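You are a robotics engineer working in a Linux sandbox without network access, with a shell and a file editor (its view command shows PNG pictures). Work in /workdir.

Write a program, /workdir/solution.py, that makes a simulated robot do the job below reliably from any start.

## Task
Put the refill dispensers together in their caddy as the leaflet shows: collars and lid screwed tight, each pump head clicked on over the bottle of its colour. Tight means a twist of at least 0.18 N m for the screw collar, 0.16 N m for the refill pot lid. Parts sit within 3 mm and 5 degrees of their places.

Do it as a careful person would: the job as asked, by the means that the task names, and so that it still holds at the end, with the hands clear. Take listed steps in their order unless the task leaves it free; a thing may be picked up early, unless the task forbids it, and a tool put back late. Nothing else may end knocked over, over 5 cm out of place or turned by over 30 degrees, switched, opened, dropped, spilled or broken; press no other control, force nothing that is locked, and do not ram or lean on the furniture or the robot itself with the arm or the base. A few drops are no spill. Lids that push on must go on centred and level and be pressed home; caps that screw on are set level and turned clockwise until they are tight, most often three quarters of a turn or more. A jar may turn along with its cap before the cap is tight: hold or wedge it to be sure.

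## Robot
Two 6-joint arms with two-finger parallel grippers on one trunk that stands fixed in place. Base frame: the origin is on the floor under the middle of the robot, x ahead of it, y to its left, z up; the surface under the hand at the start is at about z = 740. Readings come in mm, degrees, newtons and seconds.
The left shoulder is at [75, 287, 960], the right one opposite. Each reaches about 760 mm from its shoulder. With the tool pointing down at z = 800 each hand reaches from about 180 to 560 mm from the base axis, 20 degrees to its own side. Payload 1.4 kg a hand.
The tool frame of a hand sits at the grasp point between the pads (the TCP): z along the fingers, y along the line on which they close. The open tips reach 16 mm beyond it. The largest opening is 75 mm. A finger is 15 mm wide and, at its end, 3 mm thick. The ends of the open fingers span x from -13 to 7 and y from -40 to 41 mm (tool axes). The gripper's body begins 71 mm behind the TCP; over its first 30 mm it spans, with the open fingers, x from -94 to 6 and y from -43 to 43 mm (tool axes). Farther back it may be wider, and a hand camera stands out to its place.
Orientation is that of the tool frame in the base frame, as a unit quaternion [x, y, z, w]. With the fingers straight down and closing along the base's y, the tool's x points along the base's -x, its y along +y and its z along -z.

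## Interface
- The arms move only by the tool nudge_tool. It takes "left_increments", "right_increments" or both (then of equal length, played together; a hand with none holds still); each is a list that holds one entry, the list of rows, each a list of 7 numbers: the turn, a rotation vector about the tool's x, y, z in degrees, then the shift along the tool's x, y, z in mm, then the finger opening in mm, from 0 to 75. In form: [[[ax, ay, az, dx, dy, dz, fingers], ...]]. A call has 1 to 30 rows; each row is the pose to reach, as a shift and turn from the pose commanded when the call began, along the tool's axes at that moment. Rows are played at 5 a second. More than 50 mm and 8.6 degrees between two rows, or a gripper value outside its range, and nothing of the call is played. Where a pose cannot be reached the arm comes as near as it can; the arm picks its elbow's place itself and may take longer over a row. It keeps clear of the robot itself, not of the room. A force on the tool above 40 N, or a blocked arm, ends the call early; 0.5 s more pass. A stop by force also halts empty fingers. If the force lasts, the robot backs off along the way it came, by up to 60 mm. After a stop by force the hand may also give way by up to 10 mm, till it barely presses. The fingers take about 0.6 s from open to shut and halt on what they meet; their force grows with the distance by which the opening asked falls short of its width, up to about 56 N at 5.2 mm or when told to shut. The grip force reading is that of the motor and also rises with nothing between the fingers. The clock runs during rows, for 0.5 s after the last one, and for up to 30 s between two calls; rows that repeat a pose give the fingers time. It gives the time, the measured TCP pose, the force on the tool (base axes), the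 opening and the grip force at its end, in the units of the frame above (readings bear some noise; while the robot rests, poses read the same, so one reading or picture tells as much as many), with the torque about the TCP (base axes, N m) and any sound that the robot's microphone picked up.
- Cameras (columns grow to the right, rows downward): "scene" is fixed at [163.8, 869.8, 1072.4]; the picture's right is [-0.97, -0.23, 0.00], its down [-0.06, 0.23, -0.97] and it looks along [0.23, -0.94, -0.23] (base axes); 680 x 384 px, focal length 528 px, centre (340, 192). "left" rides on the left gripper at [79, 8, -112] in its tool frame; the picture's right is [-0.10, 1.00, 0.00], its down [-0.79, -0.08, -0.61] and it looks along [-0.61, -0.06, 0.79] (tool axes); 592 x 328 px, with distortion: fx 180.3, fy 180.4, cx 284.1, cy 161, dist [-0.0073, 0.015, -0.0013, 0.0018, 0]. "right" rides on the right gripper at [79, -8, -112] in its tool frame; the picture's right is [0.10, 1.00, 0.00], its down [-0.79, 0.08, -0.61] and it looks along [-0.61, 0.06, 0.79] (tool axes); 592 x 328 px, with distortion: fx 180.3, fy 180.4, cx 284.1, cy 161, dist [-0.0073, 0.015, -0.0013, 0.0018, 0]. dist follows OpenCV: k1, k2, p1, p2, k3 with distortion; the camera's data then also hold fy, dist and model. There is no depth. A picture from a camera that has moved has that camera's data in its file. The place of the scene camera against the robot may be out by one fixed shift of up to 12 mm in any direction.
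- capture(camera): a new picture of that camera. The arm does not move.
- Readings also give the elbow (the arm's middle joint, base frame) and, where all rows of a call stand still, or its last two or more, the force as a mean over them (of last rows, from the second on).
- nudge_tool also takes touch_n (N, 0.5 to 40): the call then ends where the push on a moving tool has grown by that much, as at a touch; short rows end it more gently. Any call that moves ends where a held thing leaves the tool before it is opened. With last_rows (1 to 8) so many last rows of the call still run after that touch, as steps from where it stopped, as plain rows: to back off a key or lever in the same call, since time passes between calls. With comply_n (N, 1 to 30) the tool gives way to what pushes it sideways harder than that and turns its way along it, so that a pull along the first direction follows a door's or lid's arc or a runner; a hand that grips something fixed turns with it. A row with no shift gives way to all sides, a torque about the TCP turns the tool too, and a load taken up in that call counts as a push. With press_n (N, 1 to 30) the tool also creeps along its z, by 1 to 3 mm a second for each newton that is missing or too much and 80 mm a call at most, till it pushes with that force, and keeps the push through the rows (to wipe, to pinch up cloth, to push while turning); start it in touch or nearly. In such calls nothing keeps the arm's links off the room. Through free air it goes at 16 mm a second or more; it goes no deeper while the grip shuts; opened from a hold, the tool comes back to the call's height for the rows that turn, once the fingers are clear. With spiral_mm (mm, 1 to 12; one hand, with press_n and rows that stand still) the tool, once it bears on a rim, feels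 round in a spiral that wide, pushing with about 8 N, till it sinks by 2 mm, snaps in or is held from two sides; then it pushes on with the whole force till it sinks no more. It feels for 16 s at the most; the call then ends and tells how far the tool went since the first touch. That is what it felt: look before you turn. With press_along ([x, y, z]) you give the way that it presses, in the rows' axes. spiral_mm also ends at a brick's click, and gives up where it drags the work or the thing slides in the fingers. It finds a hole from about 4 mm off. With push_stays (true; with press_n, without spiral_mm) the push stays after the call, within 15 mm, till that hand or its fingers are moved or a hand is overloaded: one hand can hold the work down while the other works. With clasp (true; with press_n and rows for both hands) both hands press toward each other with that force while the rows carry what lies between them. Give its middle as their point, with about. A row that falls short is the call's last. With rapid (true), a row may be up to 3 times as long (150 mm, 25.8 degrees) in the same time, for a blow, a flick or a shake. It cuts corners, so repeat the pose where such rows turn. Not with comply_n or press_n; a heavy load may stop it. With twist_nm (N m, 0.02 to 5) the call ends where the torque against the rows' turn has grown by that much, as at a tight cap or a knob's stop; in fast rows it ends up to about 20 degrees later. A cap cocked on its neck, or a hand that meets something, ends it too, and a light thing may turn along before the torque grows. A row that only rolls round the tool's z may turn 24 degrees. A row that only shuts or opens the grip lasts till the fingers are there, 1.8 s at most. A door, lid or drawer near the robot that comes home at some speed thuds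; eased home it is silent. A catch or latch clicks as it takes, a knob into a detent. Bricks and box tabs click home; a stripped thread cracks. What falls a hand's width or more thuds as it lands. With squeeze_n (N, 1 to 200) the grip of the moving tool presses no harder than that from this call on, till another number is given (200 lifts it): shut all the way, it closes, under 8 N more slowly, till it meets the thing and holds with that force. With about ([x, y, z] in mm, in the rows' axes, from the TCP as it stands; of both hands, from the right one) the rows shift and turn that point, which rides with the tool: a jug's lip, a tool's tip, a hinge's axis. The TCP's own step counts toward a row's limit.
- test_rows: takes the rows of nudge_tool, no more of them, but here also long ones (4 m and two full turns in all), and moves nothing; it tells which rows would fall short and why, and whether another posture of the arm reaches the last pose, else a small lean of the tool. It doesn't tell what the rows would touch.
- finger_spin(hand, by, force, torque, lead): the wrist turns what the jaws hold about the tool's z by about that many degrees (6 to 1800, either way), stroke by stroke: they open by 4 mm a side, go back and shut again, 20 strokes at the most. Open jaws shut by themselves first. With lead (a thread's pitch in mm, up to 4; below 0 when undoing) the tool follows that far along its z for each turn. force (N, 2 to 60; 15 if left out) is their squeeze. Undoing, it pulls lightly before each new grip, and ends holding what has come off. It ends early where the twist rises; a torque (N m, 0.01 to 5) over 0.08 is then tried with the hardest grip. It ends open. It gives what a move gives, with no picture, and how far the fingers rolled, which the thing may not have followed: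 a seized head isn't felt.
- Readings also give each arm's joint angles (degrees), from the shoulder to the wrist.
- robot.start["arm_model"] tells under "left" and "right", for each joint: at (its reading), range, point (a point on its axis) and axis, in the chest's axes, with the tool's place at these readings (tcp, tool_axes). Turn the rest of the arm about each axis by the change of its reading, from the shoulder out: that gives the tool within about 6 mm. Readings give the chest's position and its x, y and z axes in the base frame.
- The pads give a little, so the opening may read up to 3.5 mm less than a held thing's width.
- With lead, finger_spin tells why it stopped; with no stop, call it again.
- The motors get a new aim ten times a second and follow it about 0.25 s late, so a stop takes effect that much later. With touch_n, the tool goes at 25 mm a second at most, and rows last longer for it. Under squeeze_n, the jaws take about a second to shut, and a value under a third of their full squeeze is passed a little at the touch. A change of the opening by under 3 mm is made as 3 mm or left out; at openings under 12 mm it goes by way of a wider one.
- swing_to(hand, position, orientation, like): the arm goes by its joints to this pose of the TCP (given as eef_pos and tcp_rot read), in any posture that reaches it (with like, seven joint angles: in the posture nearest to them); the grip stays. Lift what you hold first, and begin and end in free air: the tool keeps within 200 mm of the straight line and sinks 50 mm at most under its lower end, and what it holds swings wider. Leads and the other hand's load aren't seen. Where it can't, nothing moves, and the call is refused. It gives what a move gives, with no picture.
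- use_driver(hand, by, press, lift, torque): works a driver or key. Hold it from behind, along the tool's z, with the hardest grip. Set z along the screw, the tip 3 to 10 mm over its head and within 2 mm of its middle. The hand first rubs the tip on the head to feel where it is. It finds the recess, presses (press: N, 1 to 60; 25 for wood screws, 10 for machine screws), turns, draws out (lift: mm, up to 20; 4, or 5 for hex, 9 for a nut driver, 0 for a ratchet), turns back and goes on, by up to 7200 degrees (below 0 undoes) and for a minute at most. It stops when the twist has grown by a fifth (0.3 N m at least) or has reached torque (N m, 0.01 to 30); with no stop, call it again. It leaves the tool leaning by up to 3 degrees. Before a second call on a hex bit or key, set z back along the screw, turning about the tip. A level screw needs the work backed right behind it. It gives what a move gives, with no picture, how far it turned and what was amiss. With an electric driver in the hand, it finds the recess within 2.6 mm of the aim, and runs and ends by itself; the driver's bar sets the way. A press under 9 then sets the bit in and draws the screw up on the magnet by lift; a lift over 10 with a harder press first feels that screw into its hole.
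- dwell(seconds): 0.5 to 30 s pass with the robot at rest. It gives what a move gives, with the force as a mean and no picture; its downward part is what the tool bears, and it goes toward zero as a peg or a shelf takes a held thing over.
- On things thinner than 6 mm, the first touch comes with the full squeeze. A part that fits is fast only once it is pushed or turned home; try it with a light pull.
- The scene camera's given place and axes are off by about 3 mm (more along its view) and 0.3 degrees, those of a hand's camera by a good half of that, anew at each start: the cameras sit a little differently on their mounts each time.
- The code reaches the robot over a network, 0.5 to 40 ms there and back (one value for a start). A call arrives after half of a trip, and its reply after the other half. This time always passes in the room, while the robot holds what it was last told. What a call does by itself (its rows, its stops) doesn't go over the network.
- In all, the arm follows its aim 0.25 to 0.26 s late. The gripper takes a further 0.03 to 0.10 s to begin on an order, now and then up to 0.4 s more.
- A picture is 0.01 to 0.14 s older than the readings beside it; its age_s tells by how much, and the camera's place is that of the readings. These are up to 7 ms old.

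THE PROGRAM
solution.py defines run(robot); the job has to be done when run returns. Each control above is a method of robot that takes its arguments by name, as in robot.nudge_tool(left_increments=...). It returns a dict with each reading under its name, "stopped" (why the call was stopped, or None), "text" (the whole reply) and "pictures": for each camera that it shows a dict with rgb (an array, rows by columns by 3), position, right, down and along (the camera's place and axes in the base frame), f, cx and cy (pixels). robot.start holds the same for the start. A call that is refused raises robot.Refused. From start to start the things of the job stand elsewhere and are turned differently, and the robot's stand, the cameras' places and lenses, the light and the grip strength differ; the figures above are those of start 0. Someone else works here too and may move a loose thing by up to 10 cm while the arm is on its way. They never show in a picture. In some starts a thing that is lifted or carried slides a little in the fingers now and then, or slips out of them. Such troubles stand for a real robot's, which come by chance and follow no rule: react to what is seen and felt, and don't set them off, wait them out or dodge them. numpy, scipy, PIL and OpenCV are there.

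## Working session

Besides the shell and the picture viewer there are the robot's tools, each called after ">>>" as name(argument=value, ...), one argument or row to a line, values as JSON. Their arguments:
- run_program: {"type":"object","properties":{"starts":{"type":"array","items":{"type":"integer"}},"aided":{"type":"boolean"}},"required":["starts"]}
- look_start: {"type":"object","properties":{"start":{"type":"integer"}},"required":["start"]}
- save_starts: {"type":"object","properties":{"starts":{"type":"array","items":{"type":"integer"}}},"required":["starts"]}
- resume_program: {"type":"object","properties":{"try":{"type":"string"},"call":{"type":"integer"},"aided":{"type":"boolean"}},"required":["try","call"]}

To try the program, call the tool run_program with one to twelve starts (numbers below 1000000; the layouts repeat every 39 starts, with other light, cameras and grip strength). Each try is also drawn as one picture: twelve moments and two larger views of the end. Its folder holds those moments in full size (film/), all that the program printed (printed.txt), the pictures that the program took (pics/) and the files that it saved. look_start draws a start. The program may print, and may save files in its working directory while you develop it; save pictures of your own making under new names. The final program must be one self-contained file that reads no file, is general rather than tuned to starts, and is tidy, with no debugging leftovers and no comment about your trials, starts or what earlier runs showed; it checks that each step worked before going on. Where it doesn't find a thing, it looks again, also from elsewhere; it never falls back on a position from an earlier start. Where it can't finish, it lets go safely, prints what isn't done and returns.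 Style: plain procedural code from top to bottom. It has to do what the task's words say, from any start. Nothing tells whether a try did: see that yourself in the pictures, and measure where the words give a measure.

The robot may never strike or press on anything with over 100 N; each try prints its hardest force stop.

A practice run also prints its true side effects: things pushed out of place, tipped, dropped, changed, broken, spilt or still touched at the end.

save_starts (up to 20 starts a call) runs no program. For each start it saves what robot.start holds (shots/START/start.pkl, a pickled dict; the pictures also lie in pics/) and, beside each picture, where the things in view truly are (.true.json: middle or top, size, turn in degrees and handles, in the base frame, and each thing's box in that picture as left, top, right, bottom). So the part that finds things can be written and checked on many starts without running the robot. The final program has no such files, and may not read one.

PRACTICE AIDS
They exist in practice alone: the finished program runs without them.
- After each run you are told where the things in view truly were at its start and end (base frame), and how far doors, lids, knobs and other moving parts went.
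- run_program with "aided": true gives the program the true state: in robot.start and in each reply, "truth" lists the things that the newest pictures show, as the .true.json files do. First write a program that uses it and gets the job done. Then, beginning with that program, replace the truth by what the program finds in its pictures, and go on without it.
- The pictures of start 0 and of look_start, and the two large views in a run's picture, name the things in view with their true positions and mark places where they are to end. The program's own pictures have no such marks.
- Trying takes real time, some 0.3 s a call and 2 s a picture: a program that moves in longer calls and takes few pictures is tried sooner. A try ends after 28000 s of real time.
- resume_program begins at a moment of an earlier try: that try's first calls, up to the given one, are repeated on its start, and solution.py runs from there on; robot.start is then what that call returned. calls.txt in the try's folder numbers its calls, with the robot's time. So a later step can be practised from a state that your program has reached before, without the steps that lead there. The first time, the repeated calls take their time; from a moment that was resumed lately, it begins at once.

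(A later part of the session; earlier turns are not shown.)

```bash
cd /workdir; wc -l src/*.py dev/*.py; cat src/10_geometry.py src/20_shapes.py
```

```text
   183 src/10_geometry.py
   152 src/20_shapes.py
   155 src/30_vision.py
    31 src/35_colours.py
   142 src/40_motion.py
   127 src/50_calibration.py
   209 src/55_finding.py
   222 src/60_planning.py
   102 src/70_handling.py
    69 src/75_screwing.py
    87 dev/ba.py
    35 dev/base0.py
    35 dev/base1.py
     4 dev/build.py
    17 dev/cal.py
    26 dev/dbg.py
    33 dev/eng0.py
    75 dev/gt.py
    40 dev/kin.py
    24 dev/kin0.py
    94 dev/lab.py
     9 dev/sh.py
    12 dev/view.py
     8 dev/world.py
    31 dev/x1.py
    49 dev/x2.py
    57 dev/x2lib.py
    21 dev/x3.py
    31 dev/x4.py
     7 dev/x_survey.py
  2087 total
"""Puts the refill dispensers together in their caddy.

Lengths are in mm and angles in degrees; poses are 4 x 4 matrices in the base frame.
"""
import functools
import itertools
from types import SimpleNamespace

import cv2
import numpy as np
from scipy.linalg import block_diag
from scipy.spatial.transform import Rotation

TABLE = 740.0
UP = np.array([0.0, 0.0, 1.0])
SIDE = {"left": 1.0, "right": -1.0}
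JOINT_RANGE = np.array([[-148, 173], [-88, 118], [18, 175], [-88, 88], [2, 178], [-118, 118]], float)
TOOL_DOWN = np.diag([-1.0, 1.0, -1.0])
BACKLASH = np.array([0.12, 0.0, 0.0, 0.0, 0.05, 0.0])
FRICTION = np.array([0.14, 0.35, 0.17, 0.22, 0.22, 0.18])  # degrees by which a moving joint trails
STIFFNESS = np.array([1.35, 1.35, 1.35, 0.175, 0.175, 0.175])  # N m a degree
WRIST_TO_TCP = np.array([-44.0, 0.0, -166.3])

S = SimpleNamespace()  # the robot, its readings and calibration, and what is known of the things


# ---------------------------------------------------------------- geometry and kinematics

def rot_x(a):
    c, s = np.cos(np.radians(a)), np.sin(np.radians(a))
    return np.array([[1, 0, 0], [0, c, -s], [0, s, c]])


def rot_y(a):
    c, s = np.cos(np.radians(a)), np.sin(np.radians(a))
    return np.array([[c, 0, s], [0, 1, 0], [-s, 0, c]])


def rot_z(a):
    c, s = np.cos(np.radians(a)), np.sin(np.radians(a))
    return np.array([[c, -s, 0], [s, c, 0], [0, 0, 1]])


def rot(vector):
    return cv2.Rodrigues(np.radians(np.asarray(vector, float)))[0]


def rot_vector(R):
    return Rotation.from_matrix(R).as_rotvec(degrees=True)


def pose(position, R=np.eye(3)):
    T = np.eye(4)
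    T[:3, :3], T[:3, 3] = R, position
    return T


def inverse(T):
    return pose(-T[:3, 3] @ T[:3, :3], T[:3, :3].T)


def apply(T, points):
    return np.asarray(points, float) @ T[:3, :3].T + T[:3, 3]


def moved(T, step):
    """T shifted by step[:3] and turned about its own origin by step[3:], along the outer axes."""
    return pose(T[:3, 3] + step[:3], rot(step[3:]) @ T[:3, :3])


def difference(A, B):
    """The step that takes B to A."""
    return np.r_[A[:3, 3] - B[:3, 3], rot_vector(A[:3, :3] @ B[:3, :3].T)]


def raised(T, height):
    return pose(T[:3, 3] + UP * height, T[:3, :3])


def turned(T, centre, vector):
    R = rot(vector)
    return pose(centre + R @ (T[:3, 3] - centre), R @ T[:3, :3])


def unit(v):
    return v / np.maximum(np.linalg.norm(v, axis=-1, keepdims=True), 1e-9)


def wrap(angle, period=360.0):
    return (angle + period / 2) % period - period / 2


def bearing(v):
    return np.degrees(np.arctan2(v[1], v[0]))


def heading(angle):
    return rot_z(angle)[:, 0]


def tilt_of(T):
    return np.degrees(np.arccos(np.clip(T[2, 2], -1, 1)))


def tool_axes(yaw, pitch=0.0, roll=0.0):
    """Fingers down with the camera behind them as seen along yaw; pitch swings them forward."""
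    return rot_z(yaw) @ rot_y(-pitch) @ rot_x(roll) @ TOOL_DOWN


def shoulder(hand):
    return np.array([60.0, 300.0 * SIDE[hand], 960.0])


def arm_chain(hand, q):
    """The tool's pose, and a point on each joint's axis with the direction of that axis."""
    s = SIDE[hand]
    R1 = rot_z(-s * q[0])
    R2 = R1 @ rot_y(q[1])
    R3 = R2 @ rot_y(q[2] - 90)
    R4 = R3 @ rot_y(q[3] - 90)
    R5 = R4 @ rot_x(s * (q[4] - 90))
    R6 = R5 @ rot_z(s * q[5])
    points = np.cumsum([shoulder(hand), R1 @ [20, 0, 0], R2 @ [0, 0, 264], R3 @ [245, 0, 60],
                        R4 @ [0, 0, -74], [0, 0, 0]], axis=0)
    axes = np.array([-s * UP, R1[:, 1], R1[:, 1], R1[:, 1], s * R4[:, 0], s * R5[:, 2]])
    return pose(points[5] + R6 @ WRIST_TO_TCP, R6 @ TOOL_DOWN), points, axes


def forward(hand, q):
    return arm_chain(hand, q)[0]


def jacobian(hand, q, point=None):
    """The step of the tool, or of a point that rides with it, for one degree of each joint."""
    T, points, axes = arm_chain(hand, q)
    lever = (T[:3, 3] if point is None else point) - points
    return np.vstack([np.radians(np.cross(axes, lever)).T, axes.T])


def joints_for(hand, T):
    """The joint angles for a tool pose, or None where it is too far away."""
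    s = SIDE[hand]
    R6 = T[:3, :3] @ TOOL_DOWN
    wrist = T[:3, 3] - R6 @ WRIST_TO_TCP - shoulder(hand)
    azimuth = bearing(wrist)
    M = rot_z(-azimuth) @ R6
    pitch = np.arctan2(M[0, 2], M[2, 2])
    x = np.hypot(wrist[0], wrist[1]) - 20 + 74 * np.sin(pitch)
    z = wrist[2] + 74 * np.cos(pitch)
    upper, fore = 264.0, np.hypot(245, 60)
    cosine = (x * x + z * z - upper ** 2 - fore ** 2) / (2 * upper * fore)
    if abs(cosine) > 1:
        return None
    bend = np.arccos(cosine)
    lift = np.arctan2(x, z) - np.arctan2(fore * np.sin(bend), upper + fore * cosine)
    elbow = bend + np.arctan2(60, 245)
    q = np.degrees([0, lift, elbow, pitch - lift - elbow + np.pi,
                    np.pi / 2 - s * np.arcsin(np.clip(M[1, 2], -1, 1)), s * np.arctan2(M[1, 0], M[1, 1])])
    q[0] = -s * azimuth
    return q


def sag(q):
    """How far the wrist gives way under the hand's weight."""
    return np.array([0, 0, 0, np.sin(np.radians(q[1:4].sum())), 0.35 * np.cos(np.radians(q[4])), 0])


def tool_at(hand, q):
    """Where the tool truly is at these joint readings."""
    return S.stand[hand] @ forward(hand, q + sag(q) + S.zero[hand]) @ S.flange[hand]


def joints_at(hand, T):
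    """The joint readings at which the tool truly is at this pose, or None."""
    q = joints_for(hand, inverse(S.stand[hand]) @ T @ inverse(S.flange[hand]))
    return None if q is None else q - S.zero[hand] - sag(q - S.zero[hand])


def joint_room(q):
    """How many degrees the joint nearest to its end has left."""
    return -90.0 if q is None else min((q - JOINT_RANGE[:, 0]).min(), (JOINT_RANGE[:, 1] - q).min())


# ---------------------------------------------------------------- shapes

def box(x, y, z0, z1, cx=0.0, cy=0.0):
    return False, np.array([cx - x, cy - y, z0], float), np.array([cx + x, cy + y, z1], float)


def drum(radius, z0, z1):
    return True, np.array([-radius, -radius, z0], float), np.array([radius, radius, z1], float)


POCKETS = (-93.0, -31.0, 31.0, 93.0)
POCKET_HALF = 20.55
POCKET_FLOOR = 8.0
CADDY_TOP = 30.0
BOARD_TOP = 8.0
RACK_Y = 65.0
RACK_HOLES = (-70.0, 0.0, 70.0)

# Each thing's origin is the middle of its foot. The caddy's logo and a head's nozzle face -y.
SOLIDS = {
    "caddy": [box(128, 38, 0, CADDY_TOP)],
    "bottle": [box(20, 20, 0, 80), drum(11.2, 80, 94)],
    "pot": [box(20, 20, 0, 45), drum(18, 45, 56)],
    "lid": [drum(21.7, 0, 16)],
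    "collar": [drum(15, 0, 17)],
    "head": [drum(9, 0, 18), box(3, 9, 11.5, 16, cy=-17)],
    "insert": [drum(2, 0, 62), drum(6.5, 62, 80), drum(11.2, 80, 81), drum(6, 81, 96.5), drum(3, 96.5, 108.5)],
    "tray": [box(110, 100, 0, 8)],
    "board": [box(115, 110, 0, 8)],
    "rack": [box(100, 13, 84, 90), box(3, 13, 0, 84, cx=-97), box(3, 13, 0, 84, cx=97)],
    "leaflet": [box(212, 100, low, low + 60, cy=100 + 0.35 * low) for low in range(0, 300, 60)],
    "wall": [box(600, 50, 0, 600, cy=50)],
    "cloth": [drum(30, 0, 60)],
    "shelf": [box(160, 440, 810, 885)],
}


@functools.lru_cache(None)
def extent(kind):
    """The middle and half size of the box round a kind of thing."""
    low, high = (pick([solid[i] for solid in SOLIDS[kind]], 0) for pick, i in ((np.min, 1), (np.max, 2)))
    return (low + high) / 2, (high - low) / 2


def edge_rows(points, along, first, second, radius, crease):
    """Edge samples: core point, direction, the two faces' normals, rounding, and whether the fold shows."""
    count = len(points)
    columns = [np.broadcast_to(v, (count, 3)) for v in (points, along, first, second)]
    return np.c_[np.hstack(columns), np.full(count, radius), np.full(count, crease)]


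def spaced(a, b, gap):
    a, b = np.array(a, float), np.array(b, float)
    count = max(int(np.linalg.norm(b - a) / gap), 2)
    return a + np.linspace(0.1, 0.9, count)[:, None] * (b - a), unit(b - a)


def ring(radius, z, gap, face=1, wall=1, rounding=0.0, crease=True):
    """A round rim between a face that looks up or down and a wall that looks out or in."""
    out = np.array([heading(a) for a in np.linspace(0, 360, int(2 * np.pi * radius / gap), endpoint=False)])
    core = (radius - wall * rounding) * out + (z - face * rounding) * UP
    return edge_rows(core, np.cross(UP, out), face * UP, wall * out, rounding, crease)


def flanks(radius, z0, z1, gap):
    points, along = spaced((0, 0, z0), (0, 0, z1), gap)
    return np.vstack([edge_rows(points, along, 0.0, 0.0, side * radius, False) for side in (-1, 1)])


def frame(x, y, z, gap, cx=0.0, cy=0.0, face=1, wall=1, rounding=0.0, crease=True):
    """A square rim, as ring gives a round one."""
    rows = []
    for turn, reach, half in ((0, x, y), (90, y, x), (180, x, y), (270, y, x)):
        out, across = heading(turn), heading(turn + 90) * (half - rounding)
        middle = [cx, cy, z - face * rounding] + out * (reach - wall * rounding)
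        rows.append(edge_rows(*spaced(middle - across, middle + across, gap), face * UP, wall * out, rounding, crease))
    return np.vstack(rows)


def jar(shoulder_z, top, neck, mouth, label, foot=1.8, rounding=5):
    rows = [frame(20, 20, shoulder_z, 4, rounding=rounding, crease=False),
            frame(20, 20, foot, 3, face=-1, rounding=rounding, crease=False),
            ring(neck, top, 3, crease=False), ring(mouth, top, 2.5, wall=-1), flanks(neck, shoulder_z + 1, top - 1, 3)]
    half, low, high = label
    for turn in range(0, 360, 90):
        out, across = heading(turn), heading(turn + 90)
        corner = (20 - rounding) * (out + across)
        rows.append(edge_rows(*spaced(corner + UP * foot, corner + UP * shoulder_z, 4), out, across, rounding, False))
        corners = [20 * out + a * across + z * UP for a, z in ((-half, low), (half, low), (half, high), (-half, high))]
        rows += [edge_rows(*spaced(corners[i - 1], corners[i], 3.5), out, out, 0.0, True) for i in range(4)]
    return np.vstack(rows)


def cap(radius, top, rounding, bore, gap):
    return np.vstack([ring(radius, top, gap, rounding=rounding, crease=False), flanks(radius, 1, top - 1, gap),
                      ring(radius, 0, gap, face=-1, crease=False), ring(bore, 0, 0.6 * gap, face=-1, wall=-1)])


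EDGES = {
    "caddy": np.vstack([frame(POCKET_HALF, POCKET_HALF, CADDY_TOP, 6, cx, wall=-1) for cx in POCKETS]
                       + [frame(128, 38, CADDY_TOP, 9)]),
    "bottle": jar(79, 94, 11.1, 7.7, (15.45, 40.1, 62.1)),
    "pot": jar(45.3, 56, 17.8, 14.25, (15.5, 24.5, 41)),
    "lid": cap(21.7, 16, 0.5, 18.7, 3),
    "collar": np.vstack([cap(15, 17, 0.3, 12, 2.5), ring(6.25, 17, 1.5, wall=-1)]),
    "head": np.vstack([cap(9, 18, 2.5, 3.2, 1.8), frame(3, 8.5, 11.5, 1.6, cy=-17.5, face=-1, crease=False),
                       frame(3, 8.5, 16, 1.6, cy=-17.5, crease=False)]),
    "insert": np.vstack([flanks(2, 0, 62, 4), flanks(6.5, 62, 80, 3), flanks(6, 81, 96.5, 2), flanks(2.9, 96.5, 108.5, 2),
                         ring(11.25, 80, 2, face=-1, crease=False), ring(11.25, 81, 2, crease=False),
                         ring(6, 96.5, 2, crease=False), ring(2.9, 108.5, 1.5, rounding=0.5, crease=False)]),
}
# By what share blur and shine may make a thing look larger or smaller than it is.
SWELL = {"bottle": 0.015, "pot": 0.015, "lid": 0.02, "collar": 0.03, "head": 0.04, "insert": 0.02, "caddy": 0.002}


def outline(kind, eye):
    """Points and directions of the edges that a thing shows to an eye, all in the thing's frame."""
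    core, along, first, second, rest = np.split(EDGES[kind], [3, 6, 9, 12], axis=1)
    ray = unit(eye - core)
    facing = np.array([(first * ray).sum(1), (second * ray).sum(1)])
    aside, middle = unit(np.cross(along, ray)), first + second
    aside *= np.where((aside * middle).sum(1) < 0, -1, 1)[:, None]
    both = facing.min(0) > 0.12
    points = core + rest[:, :1] * np.where(both[:, None], unit(middle), aside)
    shown = np.where(both, rest[:, 1] > 0, (facing.max(0) > 0.12) | ~middle.any(1))
    return points, along, shown & ~is_hidden(eye, points, kind, -1.5)


def is_hidden(eye, points, kind, grow):
    """Which points a thing, grown by a margin, hides from the eye; all in the thing's frame."""
    ray = points - eye
    ray = np.where(np.abs(ray) < 1e-9, 1e-9, ray)
    hidden = np.zeros(len(points), bool)
    for is_round, low, high in SOLIDS[kind]:
        t0, t1 = (low - grow - eye) / ray, (high + grow - eye) / ray
        near, far = np.minimum(t0, t1).max(1), np.maximum(t0, t1).min(1)
        if is_round:
            a, b = (ray[:, :2] ** 2).sum(1), ray[:, :2] @ eye[:2]
            root = np.sqrt(np.maximum(b * b - a * (eye[:2] @ eye[:2] - (high[0] + grow) ** 2), 0))
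            near, far = np.maximum(near, (-b - root) / a), np.minimum(far, (-b + root) / a)
        hidden |= (near < far) & (near < 1) & (far > 0)
    return hidden


def finger_corners(side, opening):
    """Two convex pieces of a finger in the tool frame: its tip and its root."""
    def level(z, front, thick):
        return [(x, side * (opening / 2 + t), z) for x, t in ((7, 0), (7, thick), (front, 0), (front, 3))]
    return (np.array(level(16, -6, 3) + level(-20, -42, 11)),
            np.array(level(-20, -42, 11) + level(-48, -74, 19) + level(-62, -94, 24) + level(-70, -94, 24)))
```

```bash
cd /workdir; cat src/30_vision.py src/35_colours.py src/40_motion.py
```

```text
# ---------------------------------------------------------------- pictures

def mount_of(hand):
    s = SIDE[hand]
    right, along = unit(np.array([-0.0975 * s, 0.9952, 0])), unit(np.array([-0.6094, -0.0599 * s, 0.7906]))
    down = unit(np.cross(along, right))
    return pose([79.0, 7.7 * s, -112.3], np.c_[np.cross(down, along), down, along])


MOUNT = {hand: mount_of(hand) for hand in SIDE}


def camera_pose(view):
    return tool_at(view.hand, view.q) @ MOUNT[view.hand]


def project(lens, camera, points):
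    """The pixels of points for a camera at that pose; what lies behind it lands outside the picture."""
    local = (points - camera[:3, 3]) @ camera[:3, :3]
    depth = np.maximum(local[..., 2], 1.0)
    x, y = local[..., 0] / depth, local[..., 1] / depth
    r2 = np.minimum(x * x + y * y, 5.0)
    k1, k2, p1, p2 = lens["dist"][:4]
    gain = 1 + r2 * (k1 + k2 * r2)
    u = x * gain + 2 * p1 * x * y + p2 * (r2 + 2 * x * x)
    v = y * gain + 2 * p2 * x * y + p1 * (r2 + 2 * y * y)
    return np.stack([lens["f"] * u + lens["cx"], lens["fy"] * v + lens["cy"]], -1) - 0.5


def free_of_gripper(hand, lens, opening):
    """The part of a hand's picture that its own gripper leaves free."""
    mask = np.full(lens["rgb"].shape[:2], 255, np.uint8)
    s, half = SIDE[hand], opening / 2
    pieces = [*finger_corners(1, opening), *finger_corners(-1, opening),
              np.array(list(itertools.product((-90, 4), (-44, 44), (-72, -100)))),
              np.array(list(itertools.product((-75, -14), (-32, 32), (-100, -150)))),
              np.array(list(itertools.product((-26, 5), (s * (half - 31), s * (half + 20)), (-59, -72))))]
    for corners in pieces:
        pixels = project(lens, MOUNT[hand], corners)
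        cv2.fillConvexPoly(mask, cv2.convexHull(np.round(pixels).astype(np.int32)), 0)
    return cv2.erode(mask, np.ones((7, 7), np.uint8), borderValue=0)


def make_view(hand, lens, q, opening):
    view = SimpleNamespace(hand=hand, lens=lens, q=q, image=lens["rgb"].astype(np.float32), masks=None,
                           free=free_of_gripper(hand, lens, opening))
    view.camera = camera_pose(view)
    return view


def sample(image, pixels, method=cv2.INTER_LINEAR):
    grid = pixels.astype(np.float32).reshape(-1, pixels.shape[-2], 2)
    values = cv2.remap(image, grid, None, method)
    return values.reshape(pixels.shape[:-1] + image.shape[2:])


def top_view(view, z, xs, ys):
    """The picture laid on a level plane, rows along x and columns along y, and where it is valid."""
    grid = np.stack(np.broadcast_arrays(xs[:, None], ys[None, :], float(z)), -1)
    pixels = project(view.lens, view.camera, grid)
    steep = unit(view.camera[:3, 3] - grid)[..., 2] > 0.3
    return sample(view.image, pixels), (sample(view.free, pixels) == 255) & steep


def visible_edges(view, thing, T, others):
    """Edge samples of a thing at pose T that the view shows: local points, pixels and normals."""
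    eye = view.camera[:3, 3]
    local, directions, shown = outline(thing.kind, apply(inverse(T), eye))
    points = apply(T, local)
    pixels = project(view.lens, view.camera, points)
    along = unit(project(view.lens, view.camera, points + directions @ T[:3, :3].T) - pixels)
    seen = shown & (sample(view.free, pixels) == 255)
    for other in others:
        into = inverse(other.T)
        seen &= ~is_hidden(apply(into, eye), apply(into, points), other.kind, other.halo)
    return local[seen], pixels[seen], np.c_[-along[seen, 1], along[seen, 0]]


def nearest_edges(image, pixels, normals, reach):
    """How far along each normal the picture has an edge, and how strong it is."""
    steps = np.arange(-reach - 1, reach + 1.01, 0.5)
    across = pixels[:, None] + steps[None, :, None] * normals[:, None]
    along = np.c_[normals[:, 1], -normals[:, 0]][:, None]
    profile = sum(sample(image, across + k * along, cv2.INTER_CUBIC) for k in (-1, 0, 1)) / 3
    slope = np.linalg.norm(profile[:, 3:] - profile[:, :-3], axis=2)
    places = (steps[3:] + steps[:-3]) / 2
    is_peak = (slope[:, 1:-1] >= slope[:, :-2]) & (slope[:, 1:-1] > slope[:, 2:])
    merit = is_peak * np.sqrt(slope[:, 1:-1]) * np.exp(-0.5 * (places[1:-1] / (0.8 * reach)) ** 2)
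    row, k = np.arange(len(pixels)), merit.argmax(1) + 1
    a, b, c = slope[row, k - 1], slope[row, k], slope[row, k + 1]
    offset = places[k] + 0.5 * np.clip(0.5 * (a - c) / np.minimum(a - 2 * b + c, -1e-6), -0.5, 0.5)
    return offset, b * (merit.max(1) > 0)


def fit_edges(thing, T, views, spread, reaches=(3, 2, 2), others=(), prior=None, swell=1e-4, axes=np.eye(3)):
    """Moves pose T till the thing's edges lie on those of the views.

    spread limits each freedom along the axes, and swell the share by which blur may make the thing look larger or smaller.
    """
    prior, middle, size = T if prior is None else prior, extent(thing.kind)[0], 0.0
    freedoms = block_diag(axes, axes, 1)
    stiffness = freedoms @ np.diag(1 / np.r_[spread, swell] ** 2) @ freedoms.T
    for reach in reaches:
        slopes, misses, weights = [np.zeros((0, 7))], [np.zeros(0)], [np.zeros(0)]
        for view in views:
            points, pixels, normals = visible_edges(view, thing, T, others)
            if len(points):
                points = points + size * (points - middle)
                pixels = project(view.lens, view.camera, apply(T, points))
                offset, strength = nearest_edges(view.image, pixels, normals, reach)
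                nudged = [apply(moved(T, 0.01 * e), points) for e in np.eye(6)] + [apply(T, points + 0.01 * (points - middle))]
                slopes.append(100 * ((project(view.lens, view.camera, np.array(nudged)) - pixels) * normals).sum(2).T)
                misses.append(offset)
                weights.append(np.clip(strength / 22, 0, 1) ** 2)
        A, miss, weight = np.vstack(slopes), np.concatenate(misses), np.concatenate(weights)
        step, pull = np.zeros(7), stiffness @ np.r_[difference(prior, T), -size]
        for scale in (reach / 2, reach / 3, reach / 5, reach / 5):
            w = weight / (1 + ((miss - A @ step) / scale) ** 2) / 0.5 ** 2
            information = A.T @ (A * w[:, None])
            step = np.linalg.solve(information + stiffness, A.T @ (w * miss) + pull)
        T, size = moved(T, step[:6]), size + step[6]
    agree = (np.abs(miss - A @ step) < 0.8) * np.sqrt(weight)
    return SimpleNamespace(T=T, size=size, information=information[:6, :6], count=len(miss),
                           match=agree.sum() / max(len(miss), 1))


def caddy_guesses(view):
    """Level poses at which the view shows something like the row of dark pockets, best first."""
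    step = 2.5
    xs, ys = np.arange(130, 720, step), np.arange(-400, 480, step)
    image, valid = top_view(view, TABLE + CADDY_TOP, xs, ys)
    wooden = cv2.blur((image[..., 0] > 1.2 * image[..., 2]).astype(np.float32), (3, 3)) > 0.8
    light = cv2.GaussianBlur(np.log(image.mean(2) + 8), (0, 0), 1.0)
    slope = np.stack(np.gradient(light), -1)
    slope *= (cv2.erode((valid & wooden).astype(np.uint8), np.ones((3, 3), np.uint8))
              / (np.linalg.norm(slope, axis=2) + 0.06))[..., None]
    rims = np.vstack([frame(POCKET_HALF, POCKET_HALF, 0, 2.5, cx) for cx in POCKETS])
    guesses = []
    for yaw in range(0, 180, 4):
        R = rot_z(yaw)
        cells = np.round(rims[:, :3] @ R.T / step).astype(int) + 48
        outward = rims[:, 9:12] @ R.T
        score = 0
        for axis in range(2):
            kernel = np.zeros((97, 97), np.float32)
            np.add.at(kernel, (cells[:, 0], cells[:, 1]), outward[:, axis] / len(rims))
            score = score + cv2.filter2D(slope[..., axis], -1, kernel, borderType=cv2.BORDER_CONSTANT)
        for _ in range(3):
            i, j = np.unravel_index(score.argmax(), score.shape)
            guesses.append((score[i, j], pose([xs[i], ys[j], TABLE], R)))
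            score[max(i - 10, 0):i + 11, max(j - 10, 0):j + 11] = 0
    guesses.sort(key=lambda guess: -guess[0])
    return guesses[:6]


# ---------------------------------------------------------------- colours

def tints(image):
    """Red against green, blue against green, and brightness, on a logarithmic scale."""
    light = np.log(image + 4.0)
    return np.stack([light[..., 0] - light[..., 1], light[..., 2] - light[..., 1], light[..., 1]], -1)


def learn_wood(views):
    """Notes the tint of the table in each camera; all colours are told against it."""
    for hand in SIDE:
        tops = [top_view(view, TABLE, np.arange(260, 560, 8.0), np.arange(-450, 450, 8.0)) for view in views if view.hand == hand]
        pixels = tints(np.vstack([image[valid] for image, valid in tops]))
        warmth = pixels[:, 0] - pixels[:, 1]
        S.wood[hand] = np.median(pixels[np.abs(warmth - np.percentile(warmth, 60)) < 0.15], 0)


def colours(view):
    """A mask of the picture for each colour."""
    if view.masks is None:
        red, blue, light = np.moveaxis(tints(cv2.GaussianBlur(view.image, (0, 0), 0.7)) - S.wood[view.hand], -1, 0)
        neutral = (np.abs(red + 0.16) < 0.11) & (np.abs(blue - 0.31) < 0.14)
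        masks = {"green": (red < -0.26) & (blue < 0.24) & (red + 0.4 * blue < -0.22),
                 "blue": (blue - red > 0.68) & (red < -0.24) & (blue > 0.36),
                 "pink": (red > 0.04) & (blue > 0.2),
                 "gold": (red > -0.24) & ((blue < -0.26) | (red + 0.3 * blue < -0.065) & (blue < 0.02 + 0.14 * (light > 0.3))),
                 "wood": (np.abs(red) < 0.12) & (np.abs(blue + 0.03) < 0.21),
                 "grey": neutral & (light < -0.15), "white": neutral & (light >= -0.15)}
        masks["gold"] = cv2.morphologyEx(masks["gold"].astype(np.uint8), cv2.MORPH_OPEN, np.ones((3, 3), np.uint8)) > 0
        view.masks = {name: mask & (light > -2.3) & (view.free > 0) for name, mask in masks.items()}
    return view.masks
# ---------------------------------------------------------------- moving

def read_pose(reply, hand):
    return pose(reply[hand + "_eef_pos"], Rotation.from_quat(reply[hand + "_tcp_rot"]).as_matrix())


def take(reply):
    """Keeps a reply's readings, and follows on which side of its backlash each joint lies."""
    S.reading = reply
    for hand in SIDE:
        q = np.delete(reply[hand + "_joint angles"], 2)
        J = jacobian(hand, q)
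        weighted = J.T * [0.15, 0.15, 0.15, 0.6, 0.6, 0.6]
        q = q + np.linalg.solve(weighted @ J + np.eye(6), weighted @ difference(read_pose(reply, hand), forward(hand, q)))
        S.slack[hand] = np.clip(S.slack[hand] - (q - S.q.get(hand, q)), -BACKLASH, BACKLASH)
        S.q[hand] = q
    return reply


def tool(hand):
    return tool_at(hand, S.q[hand] + S.slack[hand])


def aim(hand):
    return tool_at(hand, S.aim[hand])


def width(hand):
    return S.reading[hand + "_width"]


def filled(hand, joints, shift=46.0, turn=8.2):
    """The joints from the aim on, with rows put in where a step is longer than this."""
    rows = [S.aim[hand]]
    for q in joints:
        step = difference(forward(hand, q), forward(hand, rows[-1]))
        count = int(max(np.linalg.norm(step[:3]) / shift, np.linalg.norm(step[3:]) / turn)) + 1
        rows += list(np.linspace(rows[-1], q, count + 1)[1:])
    return rows[1:]


def play(hand, joints, opening=None, **options):
    """Runs the arm through a list of joint readings; tells why it stopped early, or None."""
    if opening is not None:
        S.opening[hand] = float(opening)
    joints = filled(hand, joints)
    for first in range(0, len(joints), 30):
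        back = inverse(forward(hand, S.aim[hand]))
        steps = [back @ forward(hand, q) for q in joints[first:first + 30]]
        rows = [[*rot_vector(D[:3, :3]).tolist(), *D[:3, 3].tolist(), S.opening[hand]] for D in steps]
        reply = take(S.robot.nudge_tool(**{hand + "_increments": [rows]}, **options))
        S.aim[hand] = joints[first:first + 30][-1]
        if reply["stopped"] or "out of reach" in reply["text"]:
            S.aim[hand] = S.q[hand]
            return reply["stopped"] or "out of reach"
    return None


def eased(count):
    """Shares of a way that begins and ends gently."""
    t = np.arange(1, count + 1) / count
    return t - 0.7 * np.sin(2 * np.pi * t) / (2 * np.pi)


def straight(hand, A, B, pace=30.0):
    """The joints along a straight way at up to pace mm a row, or None where it leaves the reach."""
    step = difference(B, A)
    count = int(np.ceil(1.7 * max(np.linalg.norm(step[:3]) / pace, np.linalg.norm(step[3:]) / 7.0, 0.1)))
    joints = [joints_at(hand, moved(A, share * step)) for share in eased(count)]
    return joints if min(map(joint_room, joints)) > 0 else None


def sweep(hand, a, b):
    """The joints from a to b, each turning evenly."""
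    poses = [forward(hand, a + share * (b - a)) for share in np.linspace(0, 1, 7)]
    steps = np.array([difference(B, A) for A, B in zip(poses, poses[1:])])
    rows = max(np.linalg.norm(steps[:, :3], axis=1).max() / 44, np.linalg.norm(steps[:, 3:], axis=1).max() / 8, 0.1)
    return [a + share * (b - a) for share in eased(int(np.ceil(1.7 * 6 * rows)))]


def go(hand, T, opening=None, pace=30.0, **options):
    joints = straight(hand, aim(hand), T, pace)
    if joints is None:
        return "out of reach"
    return play(hand, joints + joints[-1:], opening, **options)


def set_fingers(hand, opening, **options):
    return play(hand, [S.aim[hand]] * 2, opening, **options)


def look(hand):
    lens = S.robot.capture(camera=hand)["pictures"][hand]
    return make_view(hand, lens, S.q[hand] + S.slack[hand], width(hand))


def begin(robot):
    S.robot, S.q, S.wood, S.things = robot, {}, {}, []
    S.slack = {hand: np.zeros(6) for hand in SIDE}
    S.load = {hand: np.zeros(6) for hand in SIDE}
    S.zero = {hand: np.zeros(6) for hand in SIDE}
    S.stand = {hand: np.eye(4) for hand in SIDE}
    S.flange = {hand: np.eye(4) for hand in SIDE}
    S.holding = {hand: None for hand in SIDE}
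    take(robot.start)
    S.aim = dict(S.q)
    S.opening = {hand: 75.0 for hand in SIDE}


def torques(hand, q, force, point, twist=0.0):
    """The joints' torques for a force at a point of the tool and a twist about the vertical."""
    J = jacobian(hand, q + S.zero[hand], apply(forward(hand, q + S.zero[hand]), point))
    return np.degrees(J[:3].T @ force) / 1000 + J[5] * twist


def creep(hand, T, pace=4.0, force=np.zeros(3), point=np.zeros(3), **options):
    """A slow straight move from where the tool is, with friction and load made up for; may end in a push."""
    way = straight(hand, tool(hand), T, pace)
    if way is None:
        return "out of reach"
    extra = FRICTION * np.tanh((way[-1] - S.q[hand] - S.slack[hand]) / 0.12) + S.load[hand]
    extra += BACKLASH * np.tanh((way[-1] - S.q[hand] - S.slack[hand]) / 0.12)
    push = torques(hand, way[-1], force, point) / STIFFNESS
    ramp = eased(int(np.linalg.norm(force) / 3) + 1)
    return play(hand, [q + extra for q in way] + [way[-1] + extra + share * push for share in ramp], **options)


def settle(hand, T, tolerance=0.7, point=np.zeros(3), tries=6):
    """Creeps till a point that rides with the tool lies where pose T puts it; gives the miss."""
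    for attempt in range(tries + 1):
        miss = np.linalg.norm((apply(tool(hand), point) - apply(T, point)) * [1, 1, 0.5])
        if miss < tolerance or attempt == tries:
            return miss
        creep(hand, T)


def shift(hand, vector, pace=30.0, **options):
    """Moves the aim, and with it the tool, by a vector."""
    T = aim(hand)
    return go(hand, pose(T[:3, 3] + vector, T[:3, :3]), pace=pace, **options)
```

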